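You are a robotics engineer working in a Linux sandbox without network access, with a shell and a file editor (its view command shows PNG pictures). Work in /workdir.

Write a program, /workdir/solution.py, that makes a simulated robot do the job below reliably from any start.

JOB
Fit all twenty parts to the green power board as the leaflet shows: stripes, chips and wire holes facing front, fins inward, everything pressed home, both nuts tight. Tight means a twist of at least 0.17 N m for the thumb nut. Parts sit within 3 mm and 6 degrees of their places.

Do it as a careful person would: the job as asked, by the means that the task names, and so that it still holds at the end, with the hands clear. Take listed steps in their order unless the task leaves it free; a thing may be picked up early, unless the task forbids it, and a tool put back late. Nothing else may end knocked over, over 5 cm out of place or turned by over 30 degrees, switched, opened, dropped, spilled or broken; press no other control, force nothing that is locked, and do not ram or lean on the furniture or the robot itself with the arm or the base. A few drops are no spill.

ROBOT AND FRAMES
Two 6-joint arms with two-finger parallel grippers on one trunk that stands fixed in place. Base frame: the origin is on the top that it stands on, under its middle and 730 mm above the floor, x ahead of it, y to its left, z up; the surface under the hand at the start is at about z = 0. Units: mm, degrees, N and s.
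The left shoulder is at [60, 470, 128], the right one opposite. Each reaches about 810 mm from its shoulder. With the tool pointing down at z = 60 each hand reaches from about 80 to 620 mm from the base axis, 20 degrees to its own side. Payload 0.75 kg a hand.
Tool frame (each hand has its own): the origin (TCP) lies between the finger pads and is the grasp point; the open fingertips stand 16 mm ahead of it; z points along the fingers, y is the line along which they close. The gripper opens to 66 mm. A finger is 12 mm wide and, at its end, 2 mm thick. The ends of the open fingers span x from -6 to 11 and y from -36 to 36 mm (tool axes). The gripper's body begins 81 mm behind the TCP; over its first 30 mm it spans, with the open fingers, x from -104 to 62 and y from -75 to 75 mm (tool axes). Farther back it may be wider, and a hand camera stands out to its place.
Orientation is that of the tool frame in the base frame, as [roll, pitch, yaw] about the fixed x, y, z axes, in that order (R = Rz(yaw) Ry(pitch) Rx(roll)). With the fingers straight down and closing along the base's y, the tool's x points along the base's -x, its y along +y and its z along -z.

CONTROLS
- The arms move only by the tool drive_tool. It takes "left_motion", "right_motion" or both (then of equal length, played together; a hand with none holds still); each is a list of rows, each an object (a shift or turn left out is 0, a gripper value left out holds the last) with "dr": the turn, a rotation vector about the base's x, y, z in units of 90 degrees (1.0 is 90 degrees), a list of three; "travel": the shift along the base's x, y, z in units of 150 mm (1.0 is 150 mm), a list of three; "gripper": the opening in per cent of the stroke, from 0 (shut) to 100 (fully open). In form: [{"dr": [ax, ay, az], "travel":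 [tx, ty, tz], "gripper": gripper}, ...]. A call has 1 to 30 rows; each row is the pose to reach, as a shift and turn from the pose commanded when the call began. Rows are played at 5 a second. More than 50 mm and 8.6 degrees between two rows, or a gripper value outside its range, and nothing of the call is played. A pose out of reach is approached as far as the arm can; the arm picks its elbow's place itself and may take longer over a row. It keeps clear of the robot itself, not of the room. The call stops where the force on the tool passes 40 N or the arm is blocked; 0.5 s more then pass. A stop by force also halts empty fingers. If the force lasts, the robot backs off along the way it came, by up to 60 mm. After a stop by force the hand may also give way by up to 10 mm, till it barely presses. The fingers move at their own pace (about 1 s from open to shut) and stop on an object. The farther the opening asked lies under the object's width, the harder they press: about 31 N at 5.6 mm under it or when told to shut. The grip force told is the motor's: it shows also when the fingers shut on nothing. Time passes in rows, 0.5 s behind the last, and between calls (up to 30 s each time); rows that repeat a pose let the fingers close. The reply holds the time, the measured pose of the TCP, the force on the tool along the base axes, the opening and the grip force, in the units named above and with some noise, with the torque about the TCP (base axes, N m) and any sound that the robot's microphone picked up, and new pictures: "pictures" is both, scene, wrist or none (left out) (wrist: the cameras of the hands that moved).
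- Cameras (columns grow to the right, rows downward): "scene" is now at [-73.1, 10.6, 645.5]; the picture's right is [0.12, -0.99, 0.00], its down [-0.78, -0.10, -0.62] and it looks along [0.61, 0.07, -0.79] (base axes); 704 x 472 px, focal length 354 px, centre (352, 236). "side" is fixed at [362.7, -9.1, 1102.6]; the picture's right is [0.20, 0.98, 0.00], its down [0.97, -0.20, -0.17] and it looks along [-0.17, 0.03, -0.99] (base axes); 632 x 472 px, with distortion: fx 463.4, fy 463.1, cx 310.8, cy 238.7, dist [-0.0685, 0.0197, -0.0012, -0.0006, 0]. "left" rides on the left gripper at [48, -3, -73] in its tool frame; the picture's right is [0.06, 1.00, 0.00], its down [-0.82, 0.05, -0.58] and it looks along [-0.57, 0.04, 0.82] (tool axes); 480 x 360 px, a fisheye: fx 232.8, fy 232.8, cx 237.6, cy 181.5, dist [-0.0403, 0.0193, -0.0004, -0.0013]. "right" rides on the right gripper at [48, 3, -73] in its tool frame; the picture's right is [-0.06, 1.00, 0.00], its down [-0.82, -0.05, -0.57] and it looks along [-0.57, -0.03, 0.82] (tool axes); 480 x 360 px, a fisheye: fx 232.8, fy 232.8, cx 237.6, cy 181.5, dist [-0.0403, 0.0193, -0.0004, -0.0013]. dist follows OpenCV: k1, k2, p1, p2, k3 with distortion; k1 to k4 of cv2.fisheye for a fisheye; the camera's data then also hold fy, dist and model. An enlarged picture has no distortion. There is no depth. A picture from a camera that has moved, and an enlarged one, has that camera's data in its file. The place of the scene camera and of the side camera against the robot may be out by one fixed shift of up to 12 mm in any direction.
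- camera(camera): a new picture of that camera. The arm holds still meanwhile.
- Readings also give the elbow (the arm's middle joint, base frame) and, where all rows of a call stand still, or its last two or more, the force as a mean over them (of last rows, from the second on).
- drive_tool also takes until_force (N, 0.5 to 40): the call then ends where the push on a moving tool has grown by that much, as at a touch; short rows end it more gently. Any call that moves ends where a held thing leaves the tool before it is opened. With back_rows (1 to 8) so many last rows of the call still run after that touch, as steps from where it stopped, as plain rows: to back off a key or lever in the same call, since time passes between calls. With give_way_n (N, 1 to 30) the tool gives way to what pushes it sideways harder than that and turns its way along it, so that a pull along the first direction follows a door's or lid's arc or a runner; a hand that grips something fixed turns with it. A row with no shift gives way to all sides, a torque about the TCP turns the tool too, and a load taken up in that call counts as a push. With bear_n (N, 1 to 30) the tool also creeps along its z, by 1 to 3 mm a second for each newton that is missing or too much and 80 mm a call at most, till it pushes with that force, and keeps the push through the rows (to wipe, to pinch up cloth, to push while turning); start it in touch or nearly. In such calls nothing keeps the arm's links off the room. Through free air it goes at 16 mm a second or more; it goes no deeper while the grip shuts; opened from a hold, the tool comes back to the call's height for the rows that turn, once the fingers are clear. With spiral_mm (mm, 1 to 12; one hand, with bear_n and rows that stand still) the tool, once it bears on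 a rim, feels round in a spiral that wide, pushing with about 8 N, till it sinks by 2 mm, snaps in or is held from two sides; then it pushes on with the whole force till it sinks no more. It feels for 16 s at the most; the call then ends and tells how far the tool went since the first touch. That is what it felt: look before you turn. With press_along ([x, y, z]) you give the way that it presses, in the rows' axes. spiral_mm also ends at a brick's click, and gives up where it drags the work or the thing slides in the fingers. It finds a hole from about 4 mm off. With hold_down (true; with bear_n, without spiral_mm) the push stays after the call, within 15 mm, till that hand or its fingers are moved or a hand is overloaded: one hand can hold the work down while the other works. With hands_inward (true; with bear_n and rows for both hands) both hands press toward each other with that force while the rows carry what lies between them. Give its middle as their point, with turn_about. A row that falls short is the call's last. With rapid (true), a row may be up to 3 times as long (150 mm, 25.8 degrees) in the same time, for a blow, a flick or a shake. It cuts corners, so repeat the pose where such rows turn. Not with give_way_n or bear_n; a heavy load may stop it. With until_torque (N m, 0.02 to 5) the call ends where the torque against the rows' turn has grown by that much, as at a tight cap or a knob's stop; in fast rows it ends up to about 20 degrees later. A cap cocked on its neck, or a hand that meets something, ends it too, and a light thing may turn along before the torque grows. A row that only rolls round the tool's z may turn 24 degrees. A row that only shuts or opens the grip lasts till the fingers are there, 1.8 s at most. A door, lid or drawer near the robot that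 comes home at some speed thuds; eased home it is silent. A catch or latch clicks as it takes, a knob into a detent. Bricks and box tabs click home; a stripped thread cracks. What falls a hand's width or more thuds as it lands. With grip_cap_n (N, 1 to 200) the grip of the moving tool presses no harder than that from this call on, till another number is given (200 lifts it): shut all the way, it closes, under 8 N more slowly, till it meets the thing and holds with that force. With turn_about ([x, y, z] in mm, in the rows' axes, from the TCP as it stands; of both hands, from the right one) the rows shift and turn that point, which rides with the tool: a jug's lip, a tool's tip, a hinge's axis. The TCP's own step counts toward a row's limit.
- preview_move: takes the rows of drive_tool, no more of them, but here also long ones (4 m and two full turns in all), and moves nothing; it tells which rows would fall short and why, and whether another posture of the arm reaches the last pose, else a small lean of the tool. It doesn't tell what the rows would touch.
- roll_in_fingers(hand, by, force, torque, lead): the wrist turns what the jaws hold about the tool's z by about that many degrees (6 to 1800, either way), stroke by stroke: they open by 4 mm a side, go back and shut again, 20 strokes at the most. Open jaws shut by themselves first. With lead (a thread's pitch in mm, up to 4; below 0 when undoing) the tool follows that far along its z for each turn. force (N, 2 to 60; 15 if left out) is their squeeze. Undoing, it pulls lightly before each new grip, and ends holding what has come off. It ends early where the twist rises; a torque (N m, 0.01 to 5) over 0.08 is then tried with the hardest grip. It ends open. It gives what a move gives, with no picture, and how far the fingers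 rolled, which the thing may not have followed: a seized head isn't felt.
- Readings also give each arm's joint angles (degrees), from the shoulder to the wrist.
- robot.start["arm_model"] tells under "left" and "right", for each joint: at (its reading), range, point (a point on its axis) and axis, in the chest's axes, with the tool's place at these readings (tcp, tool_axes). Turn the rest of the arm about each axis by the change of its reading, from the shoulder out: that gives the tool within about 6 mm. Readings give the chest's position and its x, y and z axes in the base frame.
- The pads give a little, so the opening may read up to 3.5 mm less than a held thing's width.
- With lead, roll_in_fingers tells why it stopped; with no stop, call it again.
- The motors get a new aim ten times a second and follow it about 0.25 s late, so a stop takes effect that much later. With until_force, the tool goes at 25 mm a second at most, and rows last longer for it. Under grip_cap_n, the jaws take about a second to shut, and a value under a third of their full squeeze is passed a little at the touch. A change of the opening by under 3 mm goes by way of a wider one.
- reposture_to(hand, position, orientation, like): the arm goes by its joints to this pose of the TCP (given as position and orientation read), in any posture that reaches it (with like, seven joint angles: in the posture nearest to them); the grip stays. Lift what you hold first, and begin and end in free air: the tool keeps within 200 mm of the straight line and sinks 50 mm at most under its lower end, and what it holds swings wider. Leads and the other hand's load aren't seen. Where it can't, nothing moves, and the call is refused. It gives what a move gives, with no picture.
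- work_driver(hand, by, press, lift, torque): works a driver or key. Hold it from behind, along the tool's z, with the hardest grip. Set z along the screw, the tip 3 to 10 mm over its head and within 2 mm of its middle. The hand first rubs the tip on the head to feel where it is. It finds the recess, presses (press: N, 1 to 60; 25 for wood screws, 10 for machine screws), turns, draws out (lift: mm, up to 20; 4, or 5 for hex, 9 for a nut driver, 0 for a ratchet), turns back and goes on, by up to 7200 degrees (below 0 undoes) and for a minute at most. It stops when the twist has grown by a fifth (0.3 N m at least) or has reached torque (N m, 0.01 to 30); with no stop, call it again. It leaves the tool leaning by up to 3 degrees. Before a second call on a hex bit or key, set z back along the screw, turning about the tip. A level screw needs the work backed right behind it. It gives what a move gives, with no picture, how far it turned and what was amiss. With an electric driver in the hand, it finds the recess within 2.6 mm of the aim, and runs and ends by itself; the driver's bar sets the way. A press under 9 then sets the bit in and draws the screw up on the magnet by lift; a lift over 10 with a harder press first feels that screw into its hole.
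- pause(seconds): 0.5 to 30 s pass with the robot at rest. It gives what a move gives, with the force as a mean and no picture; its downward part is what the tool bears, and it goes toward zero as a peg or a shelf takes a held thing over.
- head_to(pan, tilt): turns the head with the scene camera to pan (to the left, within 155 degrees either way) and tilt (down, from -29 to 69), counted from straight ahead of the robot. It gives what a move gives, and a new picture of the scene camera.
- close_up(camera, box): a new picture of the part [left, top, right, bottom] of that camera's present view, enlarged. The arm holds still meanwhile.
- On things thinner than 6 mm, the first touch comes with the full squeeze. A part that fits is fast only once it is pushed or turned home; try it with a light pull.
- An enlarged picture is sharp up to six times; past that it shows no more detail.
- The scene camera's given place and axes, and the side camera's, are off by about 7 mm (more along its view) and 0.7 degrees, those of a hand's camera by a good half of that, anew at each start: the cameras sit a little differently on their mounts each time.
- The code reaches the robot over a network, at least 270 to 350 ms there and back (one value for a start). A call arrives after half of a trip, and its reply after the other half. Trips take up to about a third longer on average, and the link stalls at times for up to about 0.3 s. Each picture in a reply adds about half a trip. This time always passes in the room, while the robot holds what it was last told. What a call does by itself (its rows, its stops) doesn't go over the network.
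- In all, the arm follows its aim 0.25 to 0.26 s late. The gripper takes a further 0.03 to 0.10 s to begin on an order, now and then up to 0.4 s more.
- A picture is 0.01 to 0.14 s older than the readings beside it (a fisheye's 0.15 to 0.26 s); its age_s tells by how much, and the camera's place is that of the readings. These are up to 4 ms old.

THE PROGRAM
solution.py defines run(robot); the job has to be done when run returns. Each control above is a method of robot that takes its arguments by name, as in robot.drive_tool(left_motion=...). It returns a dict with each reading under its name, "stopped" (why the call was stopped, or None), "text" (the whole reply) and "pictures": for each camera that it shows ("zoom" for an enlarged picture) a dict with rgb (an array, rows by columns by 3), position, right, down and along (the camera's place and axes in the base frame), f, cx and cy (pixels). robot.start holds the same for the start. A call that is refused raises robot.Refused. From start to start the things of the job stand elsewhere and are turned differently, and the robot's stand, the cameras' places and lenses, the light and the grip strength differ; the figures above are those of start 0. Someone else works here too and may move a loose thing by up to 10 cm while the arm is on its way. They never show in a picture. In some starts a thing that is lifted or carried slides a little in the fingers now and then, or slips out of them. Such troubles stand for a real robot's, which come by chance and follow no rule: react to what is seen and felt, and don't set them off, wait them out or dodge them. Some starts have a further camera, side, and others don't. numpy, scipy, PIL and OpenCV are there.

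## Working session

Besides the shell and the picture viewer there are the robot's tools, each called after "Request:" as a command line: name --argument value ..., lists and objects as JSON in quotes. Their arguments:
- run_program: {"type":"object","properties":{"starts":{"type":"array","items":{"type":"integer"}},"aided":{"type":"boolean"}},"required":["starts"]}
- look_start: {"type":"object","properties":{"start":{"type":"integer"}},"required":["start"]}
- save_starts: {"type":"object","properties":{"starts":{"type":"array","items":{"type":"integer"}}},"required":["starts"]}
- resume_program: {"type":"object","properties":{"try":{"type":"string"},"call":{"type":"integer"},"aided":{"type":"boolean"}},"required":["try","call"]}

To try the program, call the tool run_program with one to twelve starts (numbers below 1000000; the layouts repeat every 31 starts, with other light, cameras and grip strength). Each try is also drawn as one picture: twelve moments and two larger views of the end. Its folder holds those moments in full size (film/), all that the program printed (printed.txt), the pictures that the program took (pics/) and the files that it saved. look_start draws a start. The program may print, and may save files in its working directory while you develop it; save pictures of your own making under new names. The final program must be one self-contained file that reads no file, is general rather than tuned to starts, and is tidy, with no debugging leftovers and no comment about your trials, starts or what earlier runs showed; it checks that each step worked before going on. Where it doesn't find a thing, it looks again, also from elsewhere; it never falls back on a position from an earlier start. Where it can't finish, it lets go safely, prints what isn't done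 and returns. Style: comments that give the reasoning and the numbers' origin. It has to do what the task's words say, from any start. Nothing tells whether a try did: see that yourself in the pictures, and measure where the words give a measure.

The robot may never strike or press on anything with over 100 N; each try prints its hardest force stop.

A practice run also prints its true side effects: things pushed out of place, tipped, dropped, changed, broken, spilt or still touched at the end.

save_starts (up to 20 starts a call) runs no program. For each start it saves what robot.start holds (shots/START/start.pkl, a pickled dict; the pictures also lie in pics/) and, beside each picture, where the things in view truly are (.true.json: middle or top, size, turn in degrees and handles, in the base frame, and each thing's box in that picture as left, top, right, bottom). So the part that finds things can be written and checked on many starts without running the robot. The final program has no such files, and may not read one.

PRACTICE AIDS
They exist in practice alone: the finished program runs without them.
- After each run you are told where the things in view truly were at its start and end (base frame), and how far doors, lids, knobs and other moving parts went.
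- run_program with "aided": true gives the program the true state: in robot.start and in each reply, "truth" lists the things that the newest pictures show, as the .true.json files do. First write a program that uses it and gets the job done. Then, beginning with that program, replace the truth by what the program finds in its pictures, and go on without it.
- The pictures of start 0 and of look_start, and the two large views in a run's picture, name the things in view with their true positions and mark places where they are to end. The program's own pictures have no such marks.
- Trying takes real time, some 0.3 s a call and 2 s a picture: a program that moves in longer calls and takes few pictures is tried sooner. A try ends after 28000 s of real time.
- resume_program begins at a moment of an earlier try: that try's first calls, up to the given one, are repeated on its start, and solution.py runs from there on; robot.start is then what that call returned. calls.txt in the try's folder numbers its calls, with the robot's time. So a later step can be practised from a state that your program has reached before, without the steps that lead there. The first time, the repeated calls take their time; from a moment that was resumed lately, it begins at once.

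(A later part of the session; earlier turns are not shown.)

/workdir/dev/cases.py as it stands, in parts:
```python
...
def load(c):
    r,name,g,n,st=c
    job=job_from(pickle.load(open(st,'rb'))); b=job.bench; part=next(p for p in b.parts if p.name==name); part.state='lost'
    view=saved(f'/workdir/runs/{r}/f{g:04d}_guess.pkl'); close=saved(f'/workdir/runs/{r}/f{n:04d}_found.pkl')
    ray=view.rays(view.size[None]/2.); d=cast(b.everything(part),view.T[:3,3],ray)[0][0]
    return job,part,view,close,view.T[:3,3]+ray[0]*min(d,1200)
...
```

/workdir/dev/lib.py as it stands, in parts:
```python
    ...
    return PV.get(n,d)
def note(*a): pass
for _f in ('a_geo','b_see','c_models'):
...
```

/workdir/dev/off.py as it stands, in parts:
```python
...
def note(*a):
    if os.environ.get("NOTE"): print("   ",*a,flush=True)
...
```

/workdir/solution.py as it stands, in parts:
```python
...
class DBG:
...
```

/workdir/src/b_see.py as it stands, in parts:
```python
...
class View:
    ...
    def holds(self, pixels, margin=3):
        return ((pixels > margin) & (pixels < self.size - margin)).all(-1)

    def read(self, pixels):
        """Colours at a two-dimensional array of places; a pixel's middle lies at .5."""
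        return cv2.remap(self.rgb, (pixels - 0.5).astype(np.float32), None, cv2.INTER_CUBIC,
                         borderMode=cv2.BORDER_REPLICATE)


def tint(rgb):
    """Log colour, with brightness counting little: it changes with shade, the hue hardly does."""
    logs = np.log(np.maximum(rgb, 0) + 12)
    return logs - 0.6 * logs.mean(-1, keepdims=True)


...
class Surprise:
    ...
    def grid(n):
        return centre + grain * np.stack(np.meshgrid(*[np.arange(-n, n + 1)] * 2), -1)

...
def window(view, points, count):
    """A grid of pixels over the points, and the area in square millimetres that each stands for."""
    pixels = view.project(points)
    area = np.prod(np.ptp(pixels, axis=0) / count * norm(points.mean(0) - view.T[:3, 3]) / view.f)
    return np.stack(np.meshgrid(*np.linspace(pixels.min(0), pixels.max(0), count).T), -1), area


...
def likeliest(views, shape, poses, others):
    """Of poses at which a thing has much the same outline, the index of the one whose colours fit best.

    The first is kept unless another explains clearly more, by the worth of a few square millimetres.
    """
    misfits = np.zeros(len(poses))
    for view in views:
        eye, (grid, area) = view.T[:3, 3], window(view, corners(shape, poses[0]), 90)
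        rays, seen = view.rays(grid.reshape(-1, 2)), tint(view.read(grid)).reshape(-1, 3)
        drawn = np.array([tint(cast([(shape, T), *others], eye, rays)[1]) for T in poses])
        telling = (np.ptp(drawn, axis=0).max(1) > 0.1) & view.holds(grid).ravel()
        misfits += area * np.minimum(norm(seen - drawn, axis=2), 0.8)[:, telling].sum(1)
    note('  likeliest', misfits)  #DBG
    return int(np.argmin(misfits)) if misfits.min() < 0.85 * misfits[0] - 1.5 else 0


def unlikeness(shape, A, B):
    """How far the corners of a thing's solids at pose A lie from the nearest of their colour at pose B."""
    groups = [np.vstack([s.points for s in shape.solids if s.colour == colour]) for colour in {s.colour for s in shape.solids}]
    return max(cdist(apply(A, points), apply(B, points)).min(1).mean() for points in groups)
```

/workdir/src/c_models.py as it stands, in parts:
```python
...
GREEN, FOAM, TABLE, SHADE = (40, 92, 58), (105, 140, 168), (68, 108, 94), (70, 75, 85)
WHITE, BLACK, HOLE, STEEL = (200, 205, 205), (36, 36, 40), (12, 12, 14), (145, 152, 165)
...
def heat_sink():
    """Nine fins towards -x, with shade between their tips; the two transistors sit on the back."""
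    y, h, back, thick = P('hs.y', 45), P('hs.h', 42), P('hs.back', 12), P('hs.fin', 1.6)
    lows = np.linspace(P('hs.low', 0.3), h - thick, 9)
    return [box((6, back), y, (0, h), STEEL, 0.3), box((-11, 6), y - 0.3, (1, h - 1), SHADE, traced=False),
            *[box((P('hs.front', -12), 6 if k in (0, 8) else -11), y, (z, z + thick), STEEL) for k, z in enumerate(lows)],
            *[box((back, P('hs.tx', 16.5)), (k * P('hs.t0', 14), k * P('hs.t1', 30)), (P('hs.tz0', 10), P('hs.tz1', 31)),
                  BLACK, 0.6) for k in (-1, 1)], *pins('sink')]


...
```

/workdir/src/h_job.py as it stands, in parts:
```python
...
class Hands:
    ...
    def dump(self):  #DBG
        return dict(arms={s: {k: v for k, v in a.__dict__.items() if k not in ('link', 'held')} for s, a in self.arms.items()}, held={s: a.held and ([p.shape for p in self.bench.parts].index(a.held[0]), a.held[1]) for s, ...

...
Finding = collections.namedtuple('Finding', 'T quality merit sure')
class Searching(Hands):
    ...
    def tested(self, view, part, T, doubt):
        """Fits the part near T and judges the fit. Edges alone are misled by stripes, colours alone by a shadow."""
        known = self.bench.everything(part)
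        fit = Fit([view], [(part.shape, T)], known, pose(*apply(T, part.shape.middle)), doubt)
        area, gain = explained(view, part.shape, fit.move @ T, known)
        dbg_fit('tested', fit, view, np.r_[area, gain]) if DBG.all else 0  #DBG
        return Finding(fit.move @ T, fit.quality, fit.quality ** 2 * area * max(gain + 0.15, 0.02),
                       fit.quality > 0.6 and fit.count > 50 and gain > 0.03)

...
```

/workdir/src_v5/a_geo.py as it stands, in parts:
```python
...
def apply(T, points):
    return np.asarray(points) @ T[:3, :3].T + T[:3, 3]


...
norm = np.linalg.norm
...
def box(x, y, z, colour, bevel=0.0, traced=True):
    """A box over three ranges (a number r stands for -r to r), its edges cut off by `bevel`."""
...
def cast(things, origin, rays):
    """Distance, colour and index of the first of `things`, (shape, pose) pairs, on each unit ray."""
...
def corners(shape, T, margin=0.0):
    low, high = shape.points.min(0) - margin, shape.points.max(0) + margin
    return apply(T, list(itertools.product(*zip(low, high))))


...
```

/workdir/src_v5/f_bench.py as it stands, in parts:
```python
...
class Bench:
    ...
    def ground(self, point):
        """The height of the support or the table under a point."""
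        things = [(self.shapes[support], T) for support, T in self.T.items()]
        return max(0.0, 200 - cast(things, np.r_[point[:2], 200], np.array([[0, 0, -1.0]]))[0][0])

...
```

```bash
cd /workdir/dev; sed -i 's/^def note(\*a): pass/def note(*a):\n    if os.environ.get("NOTE"): print("   ",*a,flush=True)/' lib.py; grep -n "def note" -A2 off.py lib.py; sed -n '/^def pins/,/^def /p' ../src/c_models.py;  NOTE=1 python bench_loc.py '03[4-6]' 0 1 2 6 15 16 48 49 51 52 54 57 | cut -c1-150; sed -n 1,104p ../src/e_kit.py
```

```text
off.py:4:def note(*a):
off.py-5-    if os.environ.get("NOTE"): print("   ",*a,flush=True)
off.py-6-def dbg_fit(*a,**k): pass
--
lib.py:10:def note(*a):
lib.py-11-    if os.environ.get("NOTE"): print("   ",*a,flush=True)
lib.py-12-for _f in ('a_geo','b_see','c_models'):
def pins(kind):
    return [turned([(P('pin.r', 1.1), 0), (P('pin.r', 1.1), -5), (0.4, -6)], STEEL, sides=16).moved(pose(x, y)) for x, y in PINS[kind]]


def relay():
      likeliest [0.]
0 ring choke OK head q0.45 g0.01 | q0.71 m157 g0.08 gap 1.7 [ 400. -180.   12.] [ 1.  -0.  -0.1] 8s
      likeliest [0.]
1 ring choke OK head q0.81 g0.07 | q0.65 m125 g0.05 gap 0.5 [176. -51.  11.] [-1.  -0.  -0.1] 9s
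      likeliest [0.]
2 large transf OK head q0.92 g0.16 | q0.98 m1174 g0.21 gap 0.2 [ 409. -209.   36.] [-1.  0. -0.] 7s
      likeliest [355.26 520.72 693.98 787.81 780.73 560.61 433.54 417.48 417.48 417.48 417.48 417.24]
6 striped capa OK head q0.91 g0.21 | q0.89 m497 g0.23 gap -6.3 [227. 368.  27.] [ 0.2 -1.   0. ] 7s
      likeliest [ 888.64 1015.1  1203.38 1193.9 ]
15 front heat s OK head q0.63 g0.11 | q0.92 m1459 g0.16 gap 0.9 [310. 227.  27.] [ 1.   0.3 -0. ] 10s
      likeliest [ 671.56  808.01 1254.99 1246.4 ]
16 front heat s -- head q0.82 g-0.16 | q0.88 m651 g0.01 gap 1.7 [125.  51.  20.] [ 1.  -0.1 -0. ] 10s
      likeliest [ 867.95  908.58 1913.86 1932.4 ]
48 rear heat si OK head q0.81 g0.03 | q0.98 m1410 g0.11 gap 0.8 [364. 443.  30.] [-1. -0.  0.] 10s
      likeliest [ 758.94  734.67 1710.39 1694.02]
49 rear heat si OK head q0.65 g0.07 | q0.98 m1309 g0.11 gap 1.1 [359. 442.  30.] [-1. -0. -0.] 10s
      likeliest [ 781.54  758.06 1729.98 1711.05]
51 rear heat si OK head q0.59 g0.07 | q0.99 m1312 g0.11 gap 0.9 [359. 442.  29.] [-1. -0.  0.] 10s
      likeliest [ 875.88  884.65 1823.29 1846.75]
52 rear heat si -- head q0.87 g-0.08 | q0.97 m895 g0.03 gap -0.3 [137.  56.  15.] [-1. -0. -0.] 9s
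      likeliest [ 796.8   799.13 1776.62 1798.42]
54 rear heat si OK head q0.87 g-0.08 | q0.97 m853 g0.03 gap -0.1 [137.  56.  15.] [-1. -0. -0.] 9s
      likeliest [1495.26 1468.59 3380.44 3369.96]
57 rear heat si OK head q0.55 g0.12 | q0.92 m2657 g0.15 gap -0.6 [145.  57.  15.] [-1. -0. -0.] 11s
# ------------------------------------------------------------------------------------------------
# The twenty parts, in the leaflet's order
# ------------------------------------------------------------------------------------------------

def pinch(width, turn, z, x=0.0, y=0.0):
    """A width between the fingers and where it is: the middle, with y the line along which they close."""
    return width, pose(x, y, z, turn)


def upright_pinch(width, z, y=0.0):
    """A pinch from the part's top to its bottom."""
    return width, pose(0, y, z, roll=90)


def grip_at(frame, lean):
    """The tool's pose for a pinch. Leaning towards its camera, the hand reaches farther."""
    return frame @ pose(pitch=-lean) @ DOWN @ inv(TIPS)


class Part:
    """One part and how it is handled.

    side     the side of its mat
    rest     its pose on its mat, as the kit is packed
    place    its pose on the board
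    pinches  where it is held for fitting, the best first; low, since it can pivot between the fingers
    holds    where else it can be held, to pick it up as it lies or to hand it over
    twins    turns that leave it the same thing
    doubles  turns after which it only looks much the same
    travel   how far it goes down from the first touch to its place
    snaps    whether it is heard to snap in
    binds    whether it tends to bind in its mat
    stop     how far over its place it comes to rest when pressed: a nut is screwed down the rest
    """

    def __init__(self, name, solids, side, rest, place, pinches, holds, twins=(), doubles=(),
                 travel=6.0, snaps=False, binds=False, stop=0.0):
        self.name, self.shape, self.side, self.rest, self.place = name, Shape(solids), side, rest, place
        self.pinches, self.holds, self.twins, self.doubles = pinches, holds, [np.eye(4), *twins], doubles
        self.travel, self.snaps, self.binds, self.stop = travel, snaps, binds, stop
        self.top = self.shape.points[:, 2].max()
        # It is 'packed' in its mat, 'stray' elsewhere, 'lost', 'held', 'set' at its place or 'fitted'.
        self.state, self.T = 'packed', None
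        self.tried = []           # the hand's poses at earlier picks
        self.strayed = False      # once it has, it may be taken for one of its doubles


def kit():
    half = [pose(yaw=180)]
    turns = [pose(yaw=a) for a in range(30, 360, 30)]

    def around(middle, **turn):
        return pose(z=middle) @ pose(**turn) @ pose(z=-middle)

    film = dict(pinches=[pinch(32, 0, 9), pinch(15, 90, 9), pinch(32, 0, 18), pinch(15, 90, 18)], twins=half,
                holds=[pinch(32, 0, z) for z in (8, 13, 18)] + [pinch(15, 90, 13, y=y) for y in (-9, 0, 9)])
    sink = dict(pinches=[pinch(24, 90, 24)], doubles=[around(21, **{turn: 180}) for turn in ('roll', 'pitch', 'yaw')],
                holds=[pinch(24, 90, 21, y=y) for y in (-38, 0, 38)] + [upright_pinch(41.6, 21, y) for y in (-22, 0, 22)])
    nut = dict(pinches=[pinch(23, turn, 6) for turn in (135, 90, 0, 45)], twins=turns, travel=11.5, stop=4.5,
               holds=[pinch(23, turn, 11) for turn in range(0, 180, 15)] + [upright_pinch(16, 8)])
    cap = dict(pinches=[pinch(30, turn, z) for z in (12, 30) for turn in (90, 60, 120, 30, 150, 0)], doubles=turns,
               holds=[pinch(30, turn, z) for z in (10, 22, 34) for turn in range(0, 180, 15)], travel=6.5, snaps=True)

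    def card(length):
        # It is pinched on its chip; lying flat, it can only be taken by its edges.
        return dict(pinches=[pinch(5, 90, 20, x=-1.6)], doubles=half, travel=8, snaps=True, binds=True,
                    holds=[pinch(5, 90, 21, x=-1.6), upright_pinch(44, 14)] + [pinch(length, 0, z) for z in (9, 18, 27)])

    caps = [(-95.3, 0, -11), (-31.4, 180, 31), (32.3, 90, 73), (96.1, 0, 115)]
    return [
        Part('relay', relay(), 'right', pose(-78, -81), pose(28, -109),
             [pinch(30, 0, 8), pinch(20, 90, 8), pinch(30, 0, 15), pinch(20, 90, 15)],
             [pinch(30, 0, z) for z in (7, 11, 15)] + [pinch(20, 90, 11, y=y) for y in (-8, 0, 8)], doubles=half),
        Part('small transformer', small_transformer(), 'right', pose(-12, -84.5), pose(-12, -16),
             [pinch(27, 0, 11), pinch(24, 90, 11), pinch(27, 0, 18)],
             [pinch(27, 0, 12), pinch(27, 0, 19), pinch(24, 90, 14)], half),
        Part('right film capacitor', film_capacitor(), 'left', pose(-37, 25.5), pose(-22, 42), **film),
        Part('left film capacitor', film_capacitor(), 'left', pose(-37, 94.6), pose(-22, 100), **film),
        Part('terminal block', terminal_block(), 'right', pose(-78, -4), pose(-80, -118, 10),
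             [pinch(24, 0, 5), pinch(14, 90, 5), pinch(24, 0, 11)],
             [pinch(24, 0, z) for z in (5, 10)] + [pinch(14, 90, 8, y=y) for y in (-6, 0, 6)], doubles=half, travel=8, snaps=True),
        Part('fuse', fuse(), 'right', pose(-78, 77, 12), pose(-82, -64, 9.2), [pinch(9.6, 90, -4)],
             [(10, pose(y=y, pitch=a) @ pose(yaw=90)) for y in (-13, 0, 13) for a in range(0, 180, 30)],
             [pose(pitch=a) @ pose(yaw=b) for a in range(0, 360, 10) for b in (0, 180)][1:], travel=7, snaps=True),
        Part('ring choke', choke(), 'right', pose(66, -52, yaw=-90), pose(74, -109), [pinch(18, 90, 10), pinch(36, 0, 20)],
             [(36, pose(z=22, roll=a)) for a in (-20, 0, 20)] + [upright_pinch(40, 20)]
             + [pinch(18, 90, z, y=y) for y, z in ((0, 10), (0, 34), (-12, 22), (12, 22))], half),
        Part('large transformer', large_transformer(), 'right', pose(66, 36), pose(62, -36), [pinch(41.5, 90, 21), pinch(54, 0, 24)],
             [pinch(41.5, 90, 24, y=y) for y in (-7, 0, 7)] + [pinch(54, 0, z) for z in (16, 24, 32)], half),
        Part('fan', fan(), 'left', pose(93, -71, yaw=-90), pose(50, 125), [pinch(50, 90, 24), pinch(15, 0, 28)],
             [pinch(50, 90, z) for z in (13, 25, 37)] + [pinch(15, 0, 25)] + [upright_pinch(50, 25)],
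             [around(25, pitch=a) @ pose(yaw=b) for a in (0, 90, 180, 270) for b in (0, 180)][1:], travel=17.5),
        Part('rear heat sink', heat_sink(), 'left', pose(21.2, 65.5), pose(74, 60), **sink),
        Part('front heat sink', heat_sink(), 'left', pose(21.2, -65.5), pose(26, 60, yaw=180), **sink),
        Part('clamp bar', clamp_bar(), 'left', pose(93, 50), pose(50, 60, 42), [pinch(40, 90, 2.5)],
             [pinch(40, 90, 4.5, y=y) for y in (-25, 0, 25)] + [upright_pinch(9, 4.5, y) for y in (-18, 0, 18)],
             [around(4.5, roll=a) @ pose(yaw=b) for a in (0, 180) for b in (0, 180)][1:], travel=20.5),
        Part('right thumb nut', thumb_nut(), 'left', pose(-37, -99), pose(50, 30, 51), **nut),
        Part('left thumb nut', thumb_nut(), 'left', pose(-37, -39), pose(50, 90, 51), **nut),
        *[Part(f'striped capacitor {k + 1}', striped_capacitor(), 'left', pose(-98, y, yaw=yaw), pose(-70, to), **cap)
          for k, (y, yaw, to) in enumerate(caps)],
        Part('red card', red_card(), 'right', pose(-14, -12.2, yaw=180), pose(-47, -94, 10), **card(39.6)),
        Part('blue card', blue_card(), 'right', pose(-10.4, 72.2), pose(-14, -100, 10), **card(51.6)),
    ]
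```

```bash
cd /workdir; grep '"hs\.' dev/params.json | tr '\n' ' '; python - <<'E'
s=open('src/b_see.py').read()
a=s.index("    misfits = np.zeros(len(poses))")
b=s.index("def unlikeness")
s=s[:a]+'''    misfits = []
    for view in views:
        eye, (grid, area) = view.T[:3, 3], window(view, corners(shape, poses[0], 6), 120)
        rays, seen = view.rays(grid.reshape(-1, 2)), tint(view.read(grid)).reshape(-1, 3)
        drawn = np.array([tint(cast([(shape, T), *others], eye, rays)[1]) for T in poses])
        telling = (np.ptp(drawn, axis=0).max(1) > 0.1) & view.holds(grid).ravel()
        misfits.append(area * np.minimum(norm(seen - drawn, axis=2), 0.8)[:, telling])
    misfits = np.hstack(misfits)
    best = int(np.argmin(misfits.sum(1)))
    first, other = misfits[[0, best]][:, misfits[0] != misfits[best]].sum(1)
    note('  likeliest', misfits.sum(1), best, first, other)  #DBG
    return best if other < 0.85 * first - 1.5 else 0


'''+s[b:]
open('src/b_see.py','w').write(s)
E

```

```text
"hs.back": 12.0, "hs.front": -12.0, "hs.h": 41.6, "hs.t0": 14.0, "hs.t1": 30.0, "hs.tx": 17.0, "hs.tz0": 12.0, "hs.tz1": 33.8, "hs.y": 45.0, 
```

```bash
cd /workdir; python - <<'E'
import json
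p=json.load(open('dev/params.json')); p['hs.h']=41.75; p['hs.low']=0.25; json.dump(p,open('dev/params.json','w'),indent=0,sort_keys=True)
s=open('src/c_models.py').read()
s=s.replace("""box((6, back), y, (0, h), STEEL, 0.3), box((-11, 6), y - 0.3, (1, h - 1), SHADE""","""box((6, back), y, (lows[0], h), STEEL, 0.3), box((-11, 6), y - 0.3, (1, 41), SHADE""")
open('src/c_models.py','w').write(s)
s=open('src/h_job.py').read()
s=s.replace("""        return Finding(fit.move @ T, fit.quality, fit.quality ** 2 * area * max(gain + 0.15, 0.02),
                       fit.quality > 0.6 and fit.count > 50 and gain > 0.03)""","""        middle = apply(fit.move @ T, part.shape.middle)
        sure = fit.count > 50 and gain > -0.02 and fit.quality + 2 * min(gain, 0.07) > 0.72 and middle[2] > self.bench.ground(middle) - 3
        return Finding(fit.move @ T, fit.quality, fit.quality ** 2 * area * max(gain + 0.15, 0.02), sure)""")
open('src/h_job.py','w').write(s)
E
cd dev; NOTE=1 python bench_loc.py '03[4-6]' 3 4 5 7 6 13 15 16 37 48 49 50 51 52 54 57 | cut -c1-170
```

```text
      likeliest [0.17 0.11] 1 0.1697450795083427 0.10693863923596789
4 terminal blo OK head q0.98 g0.10 | q0.95 m123 g0.14 gap -0.3 [125.  51.  12.] [ 0. -0.  1.] 5s
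      likeliest [0. 0.] 0 0.0 0.0
3 terminal blo OK head q0.89 g0.09 | q0.88 m92 g0.11 gap -0.6 [ 251. -165.   11.] [ 0.  0. -1.] 5s
      likeliest [ 4.77 17.62] 0 0.0 0.0
5 terminal blo OK head q0.98 g0.10 | q0.91 m121 g0.13 gap 1.3 [130. -52.  14.] [ 0. -0.  1.] 5s
      likeliest [16.29 92.3 ] 0 0.0 0.0
7 terminal blo OK head q0.83 g0.10 | q0.73 m113 g0.14 gap -0.6 [ 215. -194.    6.] [1. 0. 0.] 4s
      likeliest [ 30.   142.05] 0 0.0 0.0
13 blue card OK head q0.78 g0.17 | q0.87 m328 g0.07 gap -3.2 [457. -73.   3.] [-1.  -0.1  0. ] 4s
      likeliest [356.49 522.59 697.87 791.45 784.5  562.63 436.13 419.53 419.53 419.53 419.53 419.17] 0 0.0 0.0
6 striped capa OK head q0.91 g0.21 | q0.89 m497 g0.23 gap -6.3 [227. 368.  27.] [ 0.2 -1.   0. ] 7s
      likeliest [ 857.77  998.96 1182.57 1175.37] 0 0.0 0.0
15 front heat s OK head q0.91 g0.09 | q0.93 m1486 g0.16 gap 0.9 [310. 227.  28.] [ 1.   0.3 -0. ] 10s
      likeliest [ 648.85  776.34 1244.28 1237.34] 0 0.0 0.0
16 front heat s OK head q0.84 g-0.16 | q0.89 m669 g0.01 gap 1.7 [125.  51.  20.] [ 1.  -0.1 -0. ] 10s
      likeliest [0.] 0 0.0 0.0
37 ring choke OK head q0.35 g-0.00 | q0.82 m148 g0.04 gap -9.5 [243. -45.  14.] [-0.1 -0.  -1. ] 9s
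      likeliest [ 842.22  840.99 1896.32 1947.95] 1 9.056356558978745 7.827271731381172
48 rear heat si OK head q0.83 g0.01 | q0.98 m1430 g0.11 gap 0.1 [364. 443.  29.] [-1. -0.  0.] 10s
      likeliest [ 723.91  724.69 1709.16 1674.66] 0 0.0 0.0
49 rear heat si OK head q0.67 g0.07 | q0.99 m1329 g0.11 gap 0.5 [359. 442.  29.] [-1.  0. -0.] 9s
      likeliest [159.25 147.61 241.99 252.04] 1 17.44901374103882 5.804725850035025
50 rear heat si -- head q0.34 g-0.05 | q0.90 m243 g-0.07 gap 7.5 [184. -22.  46.] [ 0.2  0.2 -1. ] 10s
      likeliest [ 754.54  752.47 1719.55 1758.68] 1 7.318677994537245 5.2429749305691455
51 rear heat si OK head q0.65 g0.07 | q0.99 m1363 g0.11 gap 0.3 [365. 442.  29.] [-1. -0.  0.] 10s
      likeliest [ 851.8   844.49 1820.42 1838.17] 1 17.346974800277536 10.038438508133806
52 rear heat si OK head q0.92 g-0.08 | q0.97 m735 g-0.01 gap -1.4 [137.  49.  13.] [-1.  0.  0.] 10s
      likeliest [ 776.86  766.37 1765.8  1796.2 ] 1 18.919022625765443 8.437431065245232
54 rear heat si OK head q0.90 g-0.08 | q0.96 m770 g0.02 gap -0.9 [137.  49.  14.] [-1.  0.  0.] 9s
      likeliest [1542.67 1533.66 3670.9  3635.84] 1 33.195183488942355 24.188228345744175
57 rear heat si OK head q0.56 g0.11 | q0.96 m2790 g0.12 gap -1.5 [138.  50.  14.] [-1.  0.  0.] 10s
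```

View /workdir/tmp/m.png

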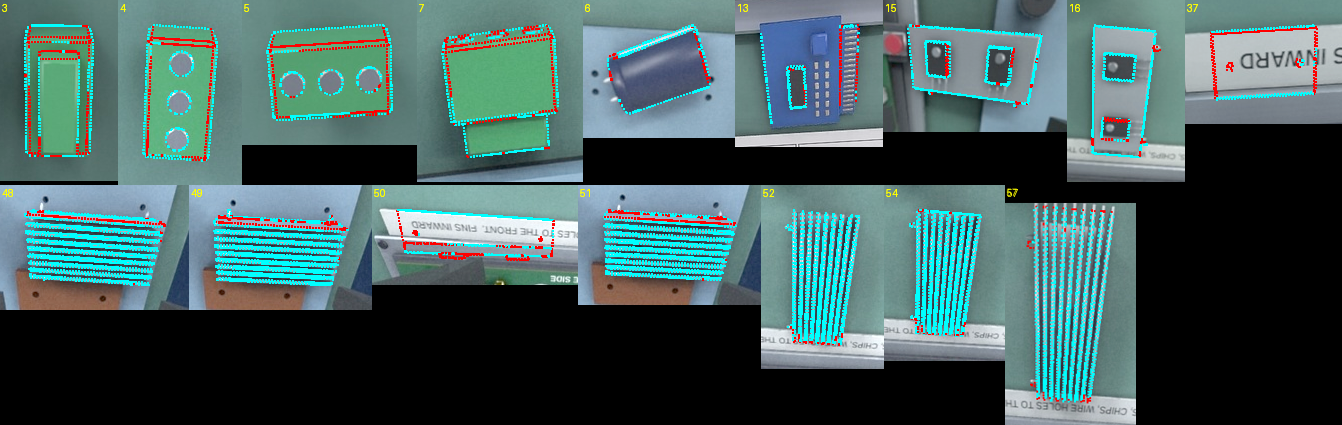

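```bash
cd /workdir; cat src/f_bench.py; sed -n '/^def gap/,/^def /p' src/a_geo.py; sed -n '/^def fuse/,/^def /p' src/c_models.py
```

```text
# ------------------------------------------------------------------------------------------------
# What stands where. All poses are in one world frame: the base frame as the head's camera sees it,
# levelled on the board.
# ------------------------------------------------------------------------------------------------

BOARD_HEIGHT, MAT_HEIGHT = 22.0, 14.0          # top faces of the board and of the foam, over the table


class Bench:
    """The three supports, that is the board and the left and the right mat, and the parts on them."""

    def __init__(self, link):
        self.link, self.parts = link, kit()
        self.shapes = {'board': Shape(board()), 'left': Shape(mat(125, 122.5)), 'right': Shape(mat(100, 110))}
        self.table = Shape(table()), np.eye(4)
        self.T = {}
        self.head = self.eye = None
        self.first_views = []     # the table as it was at first

    def place(self, part):
        return self.T['board'] @ part.place

    def on(self, support, but=None):
        """A support and its parts. The board's own print is a better guide than parts that have play."""
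        if support == 'board':
            parts = [(p.shape.blank, p.T) for p in self.parts if p.state == 'fitted' and p is not but]
        else:
            parts = [(p.shape, p.T) for p in self.parts if p.state == 'packed' and p.side == support and p is not but]
        return [(self.shapes[support], self.T[support]), *parts]

    def everything(self, but=None):
        return [thing for support in self.T for thing in self.on(support, but)] + [self.table]

    def nearest(self, point):
        return min(self.T, key=lambda support: norm(self.T[support][:2, 3] - point[:2]))

    def bare(self):
        """A place on the table, in front of the board's jig, that both hands reach."""
        return np.array([self.T['board'][0, 3] - 180, 0])

    def ground(self, point):
        """The height of the support or the table under a point."""
        things = [(self.shapes[support], T) for support, T in self.T.items()]
        return max(0.0, 200 - cast(things, np.r_[point[:2], 200], np.array([[0, 0, -1.0]]))[0][0])

    def view(self, points):
        """An enlarged picture of the head's camera that holds the points."""
        p = apply(inv(self.eye), points)
        pixels = self.head['f'] * p[:, :2] / p[:, 2:] + (self.head['cx'], self.head['cy'])
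        return View(self.link.close_up('scene', pixels, self.head['size'], self.head['size'] / 6), self.eye)

    def overview(self):
        return [self.view([(x, y + side, 0) for x in (90, 560) for side in (-200, 200)]) for y in (340, 0, -340)]

    def search(self, things, about, reach, yaws, doubt):
        """The pose of a group of things that stands within `reach` of the pose `about`."""
        def placed(T):
            return [(shape, T @ own) for shape, own in things]

        view = self.view(corners(things[0][0], about, reach) * (1, 1, 0))
        for _, move in find(view, placed(about), about, reach, yaws, 3.0)[:3]:
            T = move @ about
            close = self.view(np.vstack([corners(shape, own, 8) for shape, own in placed(T)]))
            fit = Fit([close], placed(T), [], T, doubt)
            dbg_fit('search', fit, close)  #DBG
            if fit.quality > 0.55:
                return fit.move @ T
        raise Trouble('the board or a mat is not seen')

    def survey(self, tilt):
        picture = self.link.call('head_to', pan=0, tilt=tilt)['pictures']['scene']
        self.head = {k: picture[k] for k in ('f', 'cx', 'cy')} | {'size': np.array(picture['rgb'].shape[1::-1])}
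        self.eye = camera_pose(picture)
        T = self.search([(self.shapes['board'], np.eye(4))], pose(340, 40, BOARD_HEIGHT), 110, range(-12, 13, 4),
                        [3, 3, 10, 1, 1, 2])
        # The head's camera errs mostly along its view, and the board is level at a known height.
        ray = T[:3, 3] - self.eye[:3, 3]
        self.T['board'] = pose(*(T[:3, 3] + ray * (BOARD_HEIGHT - T[2, 3]) / ray[2]), yaw_of(T))
        self.eye = self.T['board'] @ inv(T) @ self.eye
        for side, y in (('left', 385), ('right', -290)):
            self.find_mat(side, pose(330, y, MAT_HEIGHT), 140, 48)
        self.first_views = self.overview()
        note('board', {k: unstep(v) for k, v in self.T.items()})  #DBG

    def find_mat(self, side, about, reach, turn):
        packed = [p for p in self.parts if p.side == side and p.state == 'packed']
        things = [(self.shapes[side], np.eye(4))] + [(p.shape, p.rest) for p in packed]
        T = self.search(things, about, reach, range(-turn, turn + 1, 4), [3, 3, 0.5, 0.1, 0.1, 3])
        self.T[side] = pose(*T[:2, 3], MAT_HEIGHT, yaw_of(T))
        for part in packed:
            part.T = self.T[side] @ part.rest

    def sightings(self, part):
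        """Places at which the head seems to see a lost part, the plainest first."""
        known = self.everything(part)
        gone = [(p.shape, self.T[p.side] @ p.rest) for p in self.parts if p.state != 'packed']
        found = [spot for view, first in zip(self.overview(), self.first_views)
                 for spot in spots(view, part.shape, known, (first, gone), 4)]
        points = [point for _, point in sorted(found, key=lambda spot: -spot[0])]
        return [p for k, p in enumerate(points) if all(norm(p - other) > 20 for other in points[:k])]
def gap(points, things):
    """The least distance of the points from `things`, rather too small than too large."""
    least = 30.0
    for shape, T in things:
        local = apply(inv(T), points)
        for k in np.nonzero(cdist(shape.centres, local).min(1) < shape.radii + least)[0]:
            planes, own = shape.planes[k], shape.solids[k].points
            from_box = norm(local - np.clip(local, own.min(0), own.max(0)), axis=1)
            from_faces = (local @ planes[:, :3].T + planes[:, 3]).max(1)
            least = min(least, np.where(from_box > 0, np.maximum(from_box, from_faces), from_faces).min())
    return least


def corners(shape, T, margin=0.0):
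def fuse():
    """Its frame lies in the middle of its axis."""
    r, end, cap = P('fuse.r', 5.1), P('fuse.l', 19), P('fuse.c', 10.5)
    caps = [turned([(r, k * cap), (r, k * (end - 0.9)), (r - 0.9, k * end)], STEEL) for k in (-1, 1)]
    tube = turned([(P('fuse.t', 4.9), -cap), (P('fuse.t', 4.9), cap)], (200, 195, 175))
    return [s.moved(pose(roll=90)) for s in (tube, *caps)]


def terminal_block():
```

```bash
cd /workdir; cat src/d_arm.py | sed -n 1,408p
```

```text
# ------------------------------------------------------------------------------------------------
# One arm. Its readings lie up to 25 mm and 7 degrees from the truth, but steadily so: the hand's
# camera measures the difference, and it is kept as an error of the joint angles.
# ------------------------------------------------------------------------------------------------

JOINTS = [0, 1, 3, 4, 5, 6]                    # the third of the seven readings never moves
DOWN = pose(yaw=180, roll=180)                 # fingers down, closing along y, camera in front
TIPS = pose(2.5, 0, 16)                        # the middle between the fingertips, in the tool frame
FULL_OPENING = 66.0
WIDE = (80, 10, 400, 330)                      # the part of a hand's picture that looks past the fingers
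# Friction stops each joint this far short of its aim (the shoulder's share grows with the reach),
# and the arm's weight pulls the joints off their aims by about the second set of angles.
PLAY, PLAY_PER_MM = np.array([0.1, 0.3, 0.4, 0.2, 0.25, 0.2]), np.array([0, 0.0015, 0, 0, 0, 0])
USUAL_SAG, SAG_SPREAD = np.array([0, 0.7, 0.55, -0.1, -0.2, 0]), np.array([0.5, 1, 1, 0.5, 0.5, 0.5])
# The joints' springs in N mm per square degree, so that force x (mm per degree) / this is degrees.
STIFFNESS = np.array([13.0, 80.0, 70.0, 10.0, 11.0, 3.2])


class Trouble(Exception):
    """A step didn't work."""


class Link:
    """The robot, with its newest readings."""

    def __init__(self, robot):
        self.robot, self.reading = robot, robot.start
        self.heard = ''           # sounds since this was last emptied

    def call(self, name, **arguments):
        try:
            reply = getattr(self.robot, name)(**arguments)
        except self.robot.Refused as refusal:
            raise Trouble(f'the robot refused: {refusal}') from refusal
        if 'left_position' in reply:
            self.reading = reply
        self.heard += str(reply.get('heard', ''))
        dbg_call(name, arguments, reply)  #DBG
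        return reply

    def close_up(self, camera, pixels, size, least):
        """An enlarged picture that holds the pixels, at least `least` wide."""
        middle = (pixels.min(0) + pixels.max(0)) / 2
        half = np.minimum(np.maximum(np.ptp(pixels, axis=0), least), size) / 2
        middle = np.clip(middle, half, size - half)
        frame = [int(round(v)) for v in np.r_[middle - half, middle + half]]
        return self.call('close_up', camera=camera, box=frame)['pictures']['zoom']


@functools.lru_cache(maxsize=64)
def fingers(opening):
    return Shape(finger_pair(opening))


@functools.lru_cache(maxsize=64)
def hand(opening):
    return Shape(finger_pair(opening) + gripper_body())


@functools.lru_cache(maxsize=64)
def hand_skin(opening):
    wedges, knuckles, shanks = (finger_pair(opening)[k::3] for k in range(3))
    return np.vstack([skin(wedges, 10), skin(knuckles, 1), skin(shanks, 3), skin(gripper_body(), 6)])


def blend(samples, q):
    """A smooth blend of (joint angles, value) samples that passes through the last one."""
    if not samples:
        return np.zeros(6)
    seen, values = (np.array(v) for v in zip(*samples[-60:]))

    def likeness(a, b, width):
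        return np.exp(-0.5 * (((a[:, None] - b) / (width * np.array([1, 1, 1, 1, 1, 2]))) ** 2).sum(2))

    weights = np.linalg.solve(4 + likeness(seen, seen, 45) + 0.1 * np.eye(len(seen)), values)
    here, last = (4 + likeness(np.array([q, seen[-1]]), seen, 45)) @ weights
    return here + (values[-1] - last) * likeness(q[None], seen[-1:], 25)[0, 0]


class Arm:
    def __init__(self, link, side):
        self.link, self.side = link, side
        start = link.reading
        model, chest = start['arm_model'][side], np.array(start['chest position'])
        self.rest, self.limits = np.array(model['at'])[JOINTS], np.array(model['range'])[JOINTS]
        self.points, self.axes = np.array(model['point'])[JOINTS] + chest, np.array(model['axis'])[JOINTS]
        self.axes /= norm(self.axes, axis=1)[:, None]
        self.sense = np.sign(self.axes[0, 2])    # the left arm's rolling joints count the other way
        self.rest_tool = pose(*(np.array(model['tcp']) + chest))
        self.rest_tool[:3, :3] = Rotation.from_matrix(np.array(model['tool_axes']).T).as_matrix()
        self.lens = {k: v for k, v in start['pictures'][side].items() if k != 'rgb'}
        self.lens_size = np.array(start['pictures'][side]['rgb'].shape[1::-1])
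        self.mount = inv(self.read()) @ camera_pose(self.lens)
        self.fixes = []           # (joint angles as read, their error) of each look
        self.sag, self.sags = USUAL_SAG, []      # as it is now, and (joint angles, sag) at earlier stops
        self.command = self.read()               # the pose that the rows have come to
        self.adrift = True        # whether that is unsure, as it is after a stop
        self.held = None          # (shape, pose in the tool frame) of what the fingers hold
        self.parked = self.meets = False         # whether it is out of the way, or at the other hand

    # Kinematics

    def forward(self, q, jacobian=False):
        T, axes, points = np.eye(4), [], []
        for axis, point, angle in zip(self.axes, self.points, q - self.rest):
            axes.append(T[:3, :3] @ axis)
            points.append(apply(T, point))
            turn = step(np.r_[point, axis * angle])
            turn[:3, 3] -= turn[:3, :3] @ point
            T = T @ turn
        T = T @ self.rest_tool
        if jacobian:
            return T, np.r_[np.radians(np.cross(axes, T[:3, 3] - points)).T, np.transpose(axes)]
        return T

    def posture(self, T):
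        """Rough joint angles for a pose, if there are any. The last three axes meet in the wrist."""
        wrist = apply(T @ inv(self.rest_tool), self.points[4]) - self.points[1]
        upper, fore, span = norm(self.points[2] - self.points[1]), norm(self.points[4] - self.points[2]), norm(wrist)
        if not 100 < span < upper + fore - 1:
            return None
        heading, slope = np.degrees([np.arctan2(wrist[1], wrist[0]), np.arccos(wrist[2] / span)])
        # The elbow sits 11 degrees ahead of the line that the shoulder's angle is counted to.
        shoulder = slope - np.degrees(np.arccos((upper ** 2 + span ** 2 - fore ** 2) / (2 * upper * span))) - 11
        forearm = slope + np.degrees(np.arccos((fore ** 2 + span ** 2 - upper ** 2) / (2 * fore * span)))
        z = (inv(pose(yaw=heading, pitch=forearm)) @ T)[:3, :3]
        twist, bend, roll = np.degrees([np.arctan2(z[1, 2], z[0, 2]), np.arctan2(norm(z[:2, 2]), z[2, 2]),
                                        np.arctan2(z[2, 1], -z[2, 0])])
        return np.array([self.sense * heading, shoulder, forearm - shoulder, self.sense * twist, bend, self.sense * roll])

    def solve(self, T, q=None):
        """Joint angles for a pose, from a guess or in the usual posture; None if there are none."""
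        q = self.posture(T) if q is None else q
        for _ in range(0 if q is None else 40):
            now, jacobian = self.forward(q, True)
            miss = np.r_[T[:3, 3] - now[:3, 3], unstep(T @ inv(now))[3:]]
            if norm(miss) < 1e-3:
                return np.r_[q[:5], wrap(q[5])]
            change = np.linalg.lstsq(jacobian, miss, rcond=None)[0]
            q = q + change * min(1, 15 / np.abs(change).max())
        return None

    def get(self, name):
        return np.array(self.link.reading[f'{self.side}_{name}'])

    def read(self):
        return pose(*self.get('position'), *self.get('orientation')[::-1])

    def joints(self):
        q = self.get('joint angles')[JOINTS]
        exact = self.solve(self.read(), q)
        return q if exact is None else exact

    def error(self, q):
        return blend(self.fixes, q)

    def tool(self):
        """Where the tool truly is, as far as is known."""
        q = self.joints()
        return self.forward(q + self.error(q))

    def aim(self, T):
        """The joint readings at which the tool truly has the pose T; None if it's out of reach."""
        true = self.solve(T)
        if true is None:
            return None
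        q = true - self.error(true - self.error(true))
        inside = (q > self.limits[:, 0] + 2) & (q < self.limits[:, 1] - 2)
        return q if inside.all() else None

    def outward(self, T):
        """The level direction from the shoulder to a pose, and the distance."""
        way = np.r_[T[:2, 3] - self.points[0, :2], 0]
        return way / norm(way), norm(way)

    def within_reach(self, T):
        """A pose in free air, drawn towards the shoulder as far as it has to be."""
        drawn = (pose(*-by * self.outward(T)[0]) @ T for by in (0, 10, 20, 35, 60, 100))
        return next((T for T in drawn if (q := self.aim(T)) is not None and q[2] > 24), T)

    # Moves

    def rows(self, path):
        return [{'travel': ((T[:3, 3] - self.command[:3, 3]) / 150).tolist(),
                 'dr': (unstep(T @ inv(self.command))[3:] / 90).tolist()} for T in path]

    def drive(self, path, opening=None, **options):
        """Commands a list of poses, five a second."""
        for first in range(0, len(path), 25):
            rows = self.rows(path[first:first + 25])
            if opening is not None:
                rows[0]['gripper'] = float(np.clip(100 * opening / FULL_OPENING, 0, 100))
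            reply = self.link.call('drive_tool', **{self.side + '_motion': rows}, **options)
            self.command = path[first + len(rows) - 1]
            # A stop leaves the arm slack where it is; a search that ran out leaves it pulling sideways.
            if reply['stopped'] or 'spiral_mm' in options or any('out of reach' in key for key in reply):
                self.command, self.adrift = self.forward(self.joints() - self.sag), True
                if not reply['stopped']:
                    self.regain_command()
                break
        self.check_hold()
        return reply

    def check_hold(self):
        if self.held and self.get('opening') < 0.3:
            self.held = None
            raise Trouble('it slipped out of the fingers')

    def by_joints(self, q):
        """Goes by the joints. Rows only tell changes; this move, to a pose given in full, makes the command known."""
        T = self.forward(q - self.sag)
        turn = Rotation.from_matrix(T[:3, :3]).as_euler('xyz', degrees=True)
        reply = self.link.call('reposture_to', hand=self.side, position=T[:3, 3].tolist(), orientation=turn.tolist(),
                               like=np.insert(q, 2, 0).tolist())
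        self.command, self.adrift = T, False
        if reply['stopped']:
            self.command, self.adrift = self.forward(self.joints() - self.sag), True
        return reply

    def regain_command(self):
        with contextlib.suppress(Trouble):
            self.by_joints(self.joints())

    def swing(self, T):
        """Goes to a true pose through free air, for moves that turn the hand a long way."""
        self.sag, self.parked = USUAL_SAG, False
        reply = self.by_joints(self.needed(T))
        self.check_hold()
        if reply['stopped']:
            raise Trouble('the hand met something')

    def commanded(self):
        q = self.solve(self.command, self.joints())
        return self.joints() if q is None else q

    def between(self, q0, q1, share):
        """A pose on the straight way. The hand turns as its joints would, so the wrist can't wind past its stop."""
        T = self.forward(q0 + share * (q1 - q0))
        T[:3, 3] = (1 - share) * self.forward(q0)[:3, 3] + share * self.forward(q1)[:3, 3]
        return T

    def line(self, q0, q1, pace):
        """Rows from q0 to q1 that start and end gently, at most `pace` mm and 8 degrees apart."""
        marks = [self.between(q0, q1, s) for s in np.linspace(0, 1, 9)]
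        angle = 8 * max(norm(unstep(b @ inv(a))[3:]) for a, b in zip(marks, marks[1:]))
        count = int(np.ceil(1.3 * max(norm(marks[-1][:3, 3] - marks[0][:3, 3]) / pace, angle / 8, 0.1)))
        return [self.between(q0, q1, 0.5 * t + 0.5 * t * t * (3 - 2 * t)) for t in np.arange(1, count + 1) / count]

    def needed(self, T):
        q = self.aim(T)
        if q is None:
            raise Trouble('out of reach')
        return q

    def clears_itself(self, T):
        """Whether the hand can come down on T without meeting the arm's own base."""
        outward, reach = self.outward(T)
        if reach > 280:
            return True
        # The command may lie some millimetres lower and nearer than the pose that it brings about.
        joints = [self.aim(pose(*(shift - 5 * outward)) @ T) for shift in ((0, 0, 105), (0, 0, 50), (0, 0, -6))]
        if any(q is None for q in joints):
            return False
        path = self.line(self.commanded(), joints[0], 45)[::4] + [self.forward(q) for q in joints]
        reply = self.link.call('preview_move', **{self.side + '_motion': self.rows(path)})
        return not any('fall short' in key for key in reply)

    def lead(self, q, change):
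        """What a command needs beyond the angles q for the joints to go on the way of `change`."""
        reach = self.outward(self.forward(q))[1]
        return np.clip(change / 0.1, -1, 1) * (PLAY + PLAY_PER_MM * reach) - self.sag

    def move(self, T, opening=None, pace=45.0, free=True):
        """Goes straight to the true pose T.

        The first row takes up the joints' play, so that all of them set off together. A short move
        through `free` air shows how far the sag was misjudged.
        """
        self.parked = False
        if free and self.adrift:
            self.regain_command()
        q0, q1 = self.joints(), self.needed(T)
        early, late = self.solve(self.between(q0, q1, 0.05), q0), self.solve(self.between(q0, q1, 0.95), q1)
        if early is None or late is None:
            raise Trouble('out of reach')
        start = q0 + self.lead(q0, 20 * (early - q0))
        far = np.abs(q1 - q0)[:3].max() > 15
        if far:
            self.sags.append((q0, self.sag))
            weights = [np.exp(-0.5 * (norm((q - q1)[1:3]) / 15) ** 2) for q, _ in self.sags]
            self.sag = np.average([USUAL_SAG] + [sag for _, sag in self.sags], 0, [0.1] + weights)
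        path = self.line(self.commanded(), start, 45) + self.line(start, q1 + self.lead(q1, 20 * (q1 - late)), pace)
        reply = self.drive(path + path[-1:] * int(far), opening)
        if free and reply['stopped']:
            raise Trouble('the hand met something')
        if free and not far:
            self.sag = self.sag + 0.5 * np.minimum(np.abs(q1 - q0) / 0.1, 1) * np.clip(self.joints() - q1, -0.6, 0.6)
            self.sag = np.clip(self.sag, USUAL_SAG - SAG_SPREAD, USUAL_SAG + SAG_SPREAD)
        note('    moved', unstep(inv(T @ DOWN) @ self.tool() @ DOWN), 'sag', self.sag, 'far' if far else '')  #DBG

    def miss(self, T, point):
        return apply(self.tool(), point) - apply(T, point)

    def home_in(self, T, point, aside, height=2.0, tries=3):
        """Moves to T until a point in the tool frame is that near its goal. Gives what is still missing."""
        for _ in range(tries):
            self.move(T, pace=12)
            miss = self.miss(T, point)
            if norm(miss[:2]) < aside and abs(miss[2]) < height:
                break
        return miss

    def press(self, T, force, point):
        """Bears down, at a point in the tool frame, on what holds the tool at the true pose T.

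        Each joint is bent by just what that force asks of it, so that nothing is pushed sideways.
        """
        q = self.needed(T)
        tool, jacobian = self.forward(q, True)
        lever = apply(tool, point) - tool[:3, 3]
        sinking = -(jacobian[2] + np.radians(np.cross(jacobian[3:].T, lever)[:, 2]))
        downward = np.linalg.solve(jacobian, [0, 0, -3, 0, 0, 0])
        path = self.line(self.commanded(), q + self.lead(q, downward) + force * sinking / STIFFNESS, 5)
        return self.drive(path + path[-1:] * 2)

    def slacken(self, opening=None):
        """Takes the command back to where the arm is."""
        path = self.line(self.commanded(), self.joints() - self.sag, 8)
        return self.drive(path + path[-1:] * (1 if opening is None else 2), opening)

    def rolled(self):
        """How far the last joint stands from its middle, counted like `roll`."""
        return self.sense * self.joints()[5]

    def roll(self, angle, pace=20.0, **options):
        """Turns the last joint alone, clockwise from above for a positive angle."""
        turns = np.linspace(0, angle, int(np.ceil(abs(angle) / pace)) + 1)[1:]
        return self.drive([self.command @ pose(yaw=a) for a in turns], **options)

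    def grip(self, opening):
        return self.drive([self.command], float(min(opening, FULL_OPENING)))

    # Looks

    def view(self, points=None):
        """A picture of the hand's camera: a wide one, or an enlarged one of points in the tool frame."""
        if points is None:
            pixels = np.reshape(WIDE, (2, 2))
        else:
            p = apply(inv(self.mount), points)
            radius = np.hypot(p[:, 0], p[:, 1])[:, None] + 1e-9
            pixels = self.lens['f'] * p[:, :2] / radius * np.arctan2(radius, p[:, 2:]) + (self.lens['cx'], self.lens['cy'])
            pixels = np.clip(np.vstack([pixels - 12, pixels + 12]), WIDE[:2], WIDE[2:])
        picture = self.link.close_up(self.side, pixels, self.lens_size, 80)
        return View(picture, self.tool() @ self.mount)

    def carried(self, tool):
        """The fingers and what they hold, for the tool at a given pose."""
        things = [(fingers(round(float(self.get('opening')))), tool)]
        return things + ([(self.held[0], tool @ self.held[1])] if self.held else [])

    def measure_mount(self):
        """The camera sits some millimetres off its stated place; the fingertips show by how much.

        A look at another opening has to bear the result out.
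        """
        for count, opening in enumerate((40, 26, 48, 32)):
            self.grip(opening)
            view = self.view(apply(TIPS, [(x, y, z) for x in (-15, 15) for y in (-40, 40) for z in (0, -30)]))
            view.T = self.mount
            tips = Shape(finger_pair(float(self.get('opening'))))
            fit = Fit([view], [(tips, np.eye(4))], [], self.mount, [4, 4, 5, 0.15, 0.15, 0.3])
            dbg_fit('mount', fit, view)  #DBG
            if fit.quality > 0.6:
                agrees = count and norm(fit.step[:3]) < 1.5
                self.mount = self.mount @ step(-fit.step / 2) if agrees else inv(fit.move) @ self.mount
                if agrees:
                    return
        raise Trouble('the fingers are not seen')

    def take_bearings(self, things, pivot):
        """Looks at things whose poses are known and learns where the tool is. Gives the picture."""
        view, q = self.view(), self.joints()
        cover = self.carried(view.T @ inv(self.mount))
        near = self.fixes and np.abs(q - self.fixes[-1][0]).max() < 15
        doubts = [[1.5, 1.5, 2, 0.7, 0.7, 0.7]] if near else []
        fit, move = None, np.eye(4)
        for doubt in doubts + ([[4, 4, 4, 1.5, 1.5, 1.5]] if self.fixes else []):
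            fit = Fit([view], things, cover, pivot, doubt)
            if fit.quality > 0.65:
                break
        if not fit or fit.quality <= 0.65:
            for _, rough in find(view, things, pivot, 45, range(-9, 10, 3), 1.8, cover=cover)[:3]:
                other = Fit([view], [(shape, rough @ T) for shape, T in things], cover, rough @ pivot, [3, 3, 9, 3, 3, 2.5])
                if not fit or other.quality > fit.quality:
                    fit, move = other, rough
                if fit.quality > 0.65:
                    break
        dbg_fit('bearings', fit, view, unstep(inv(pivot) @ fit.move @ move @ pivot))  #DBG
        if fit.quality < 0.5 or fit.count < 60:
            return None
        view.T = inv(fit.move @ move) @ view.T
        true = self.solve(view.T @ inv(self.mount), q)
        # Once both supports have been seen, a great jump means that one has been shifted, or mistaken.
        if true is None or (len(self.fixes) > 1 and norm(unstep(inv(pivot) @ fit.move @ move @ pivot)[:3]) > 22):
            return None
        self.fixes.append((q, wrap(true - q)))
        return view
```

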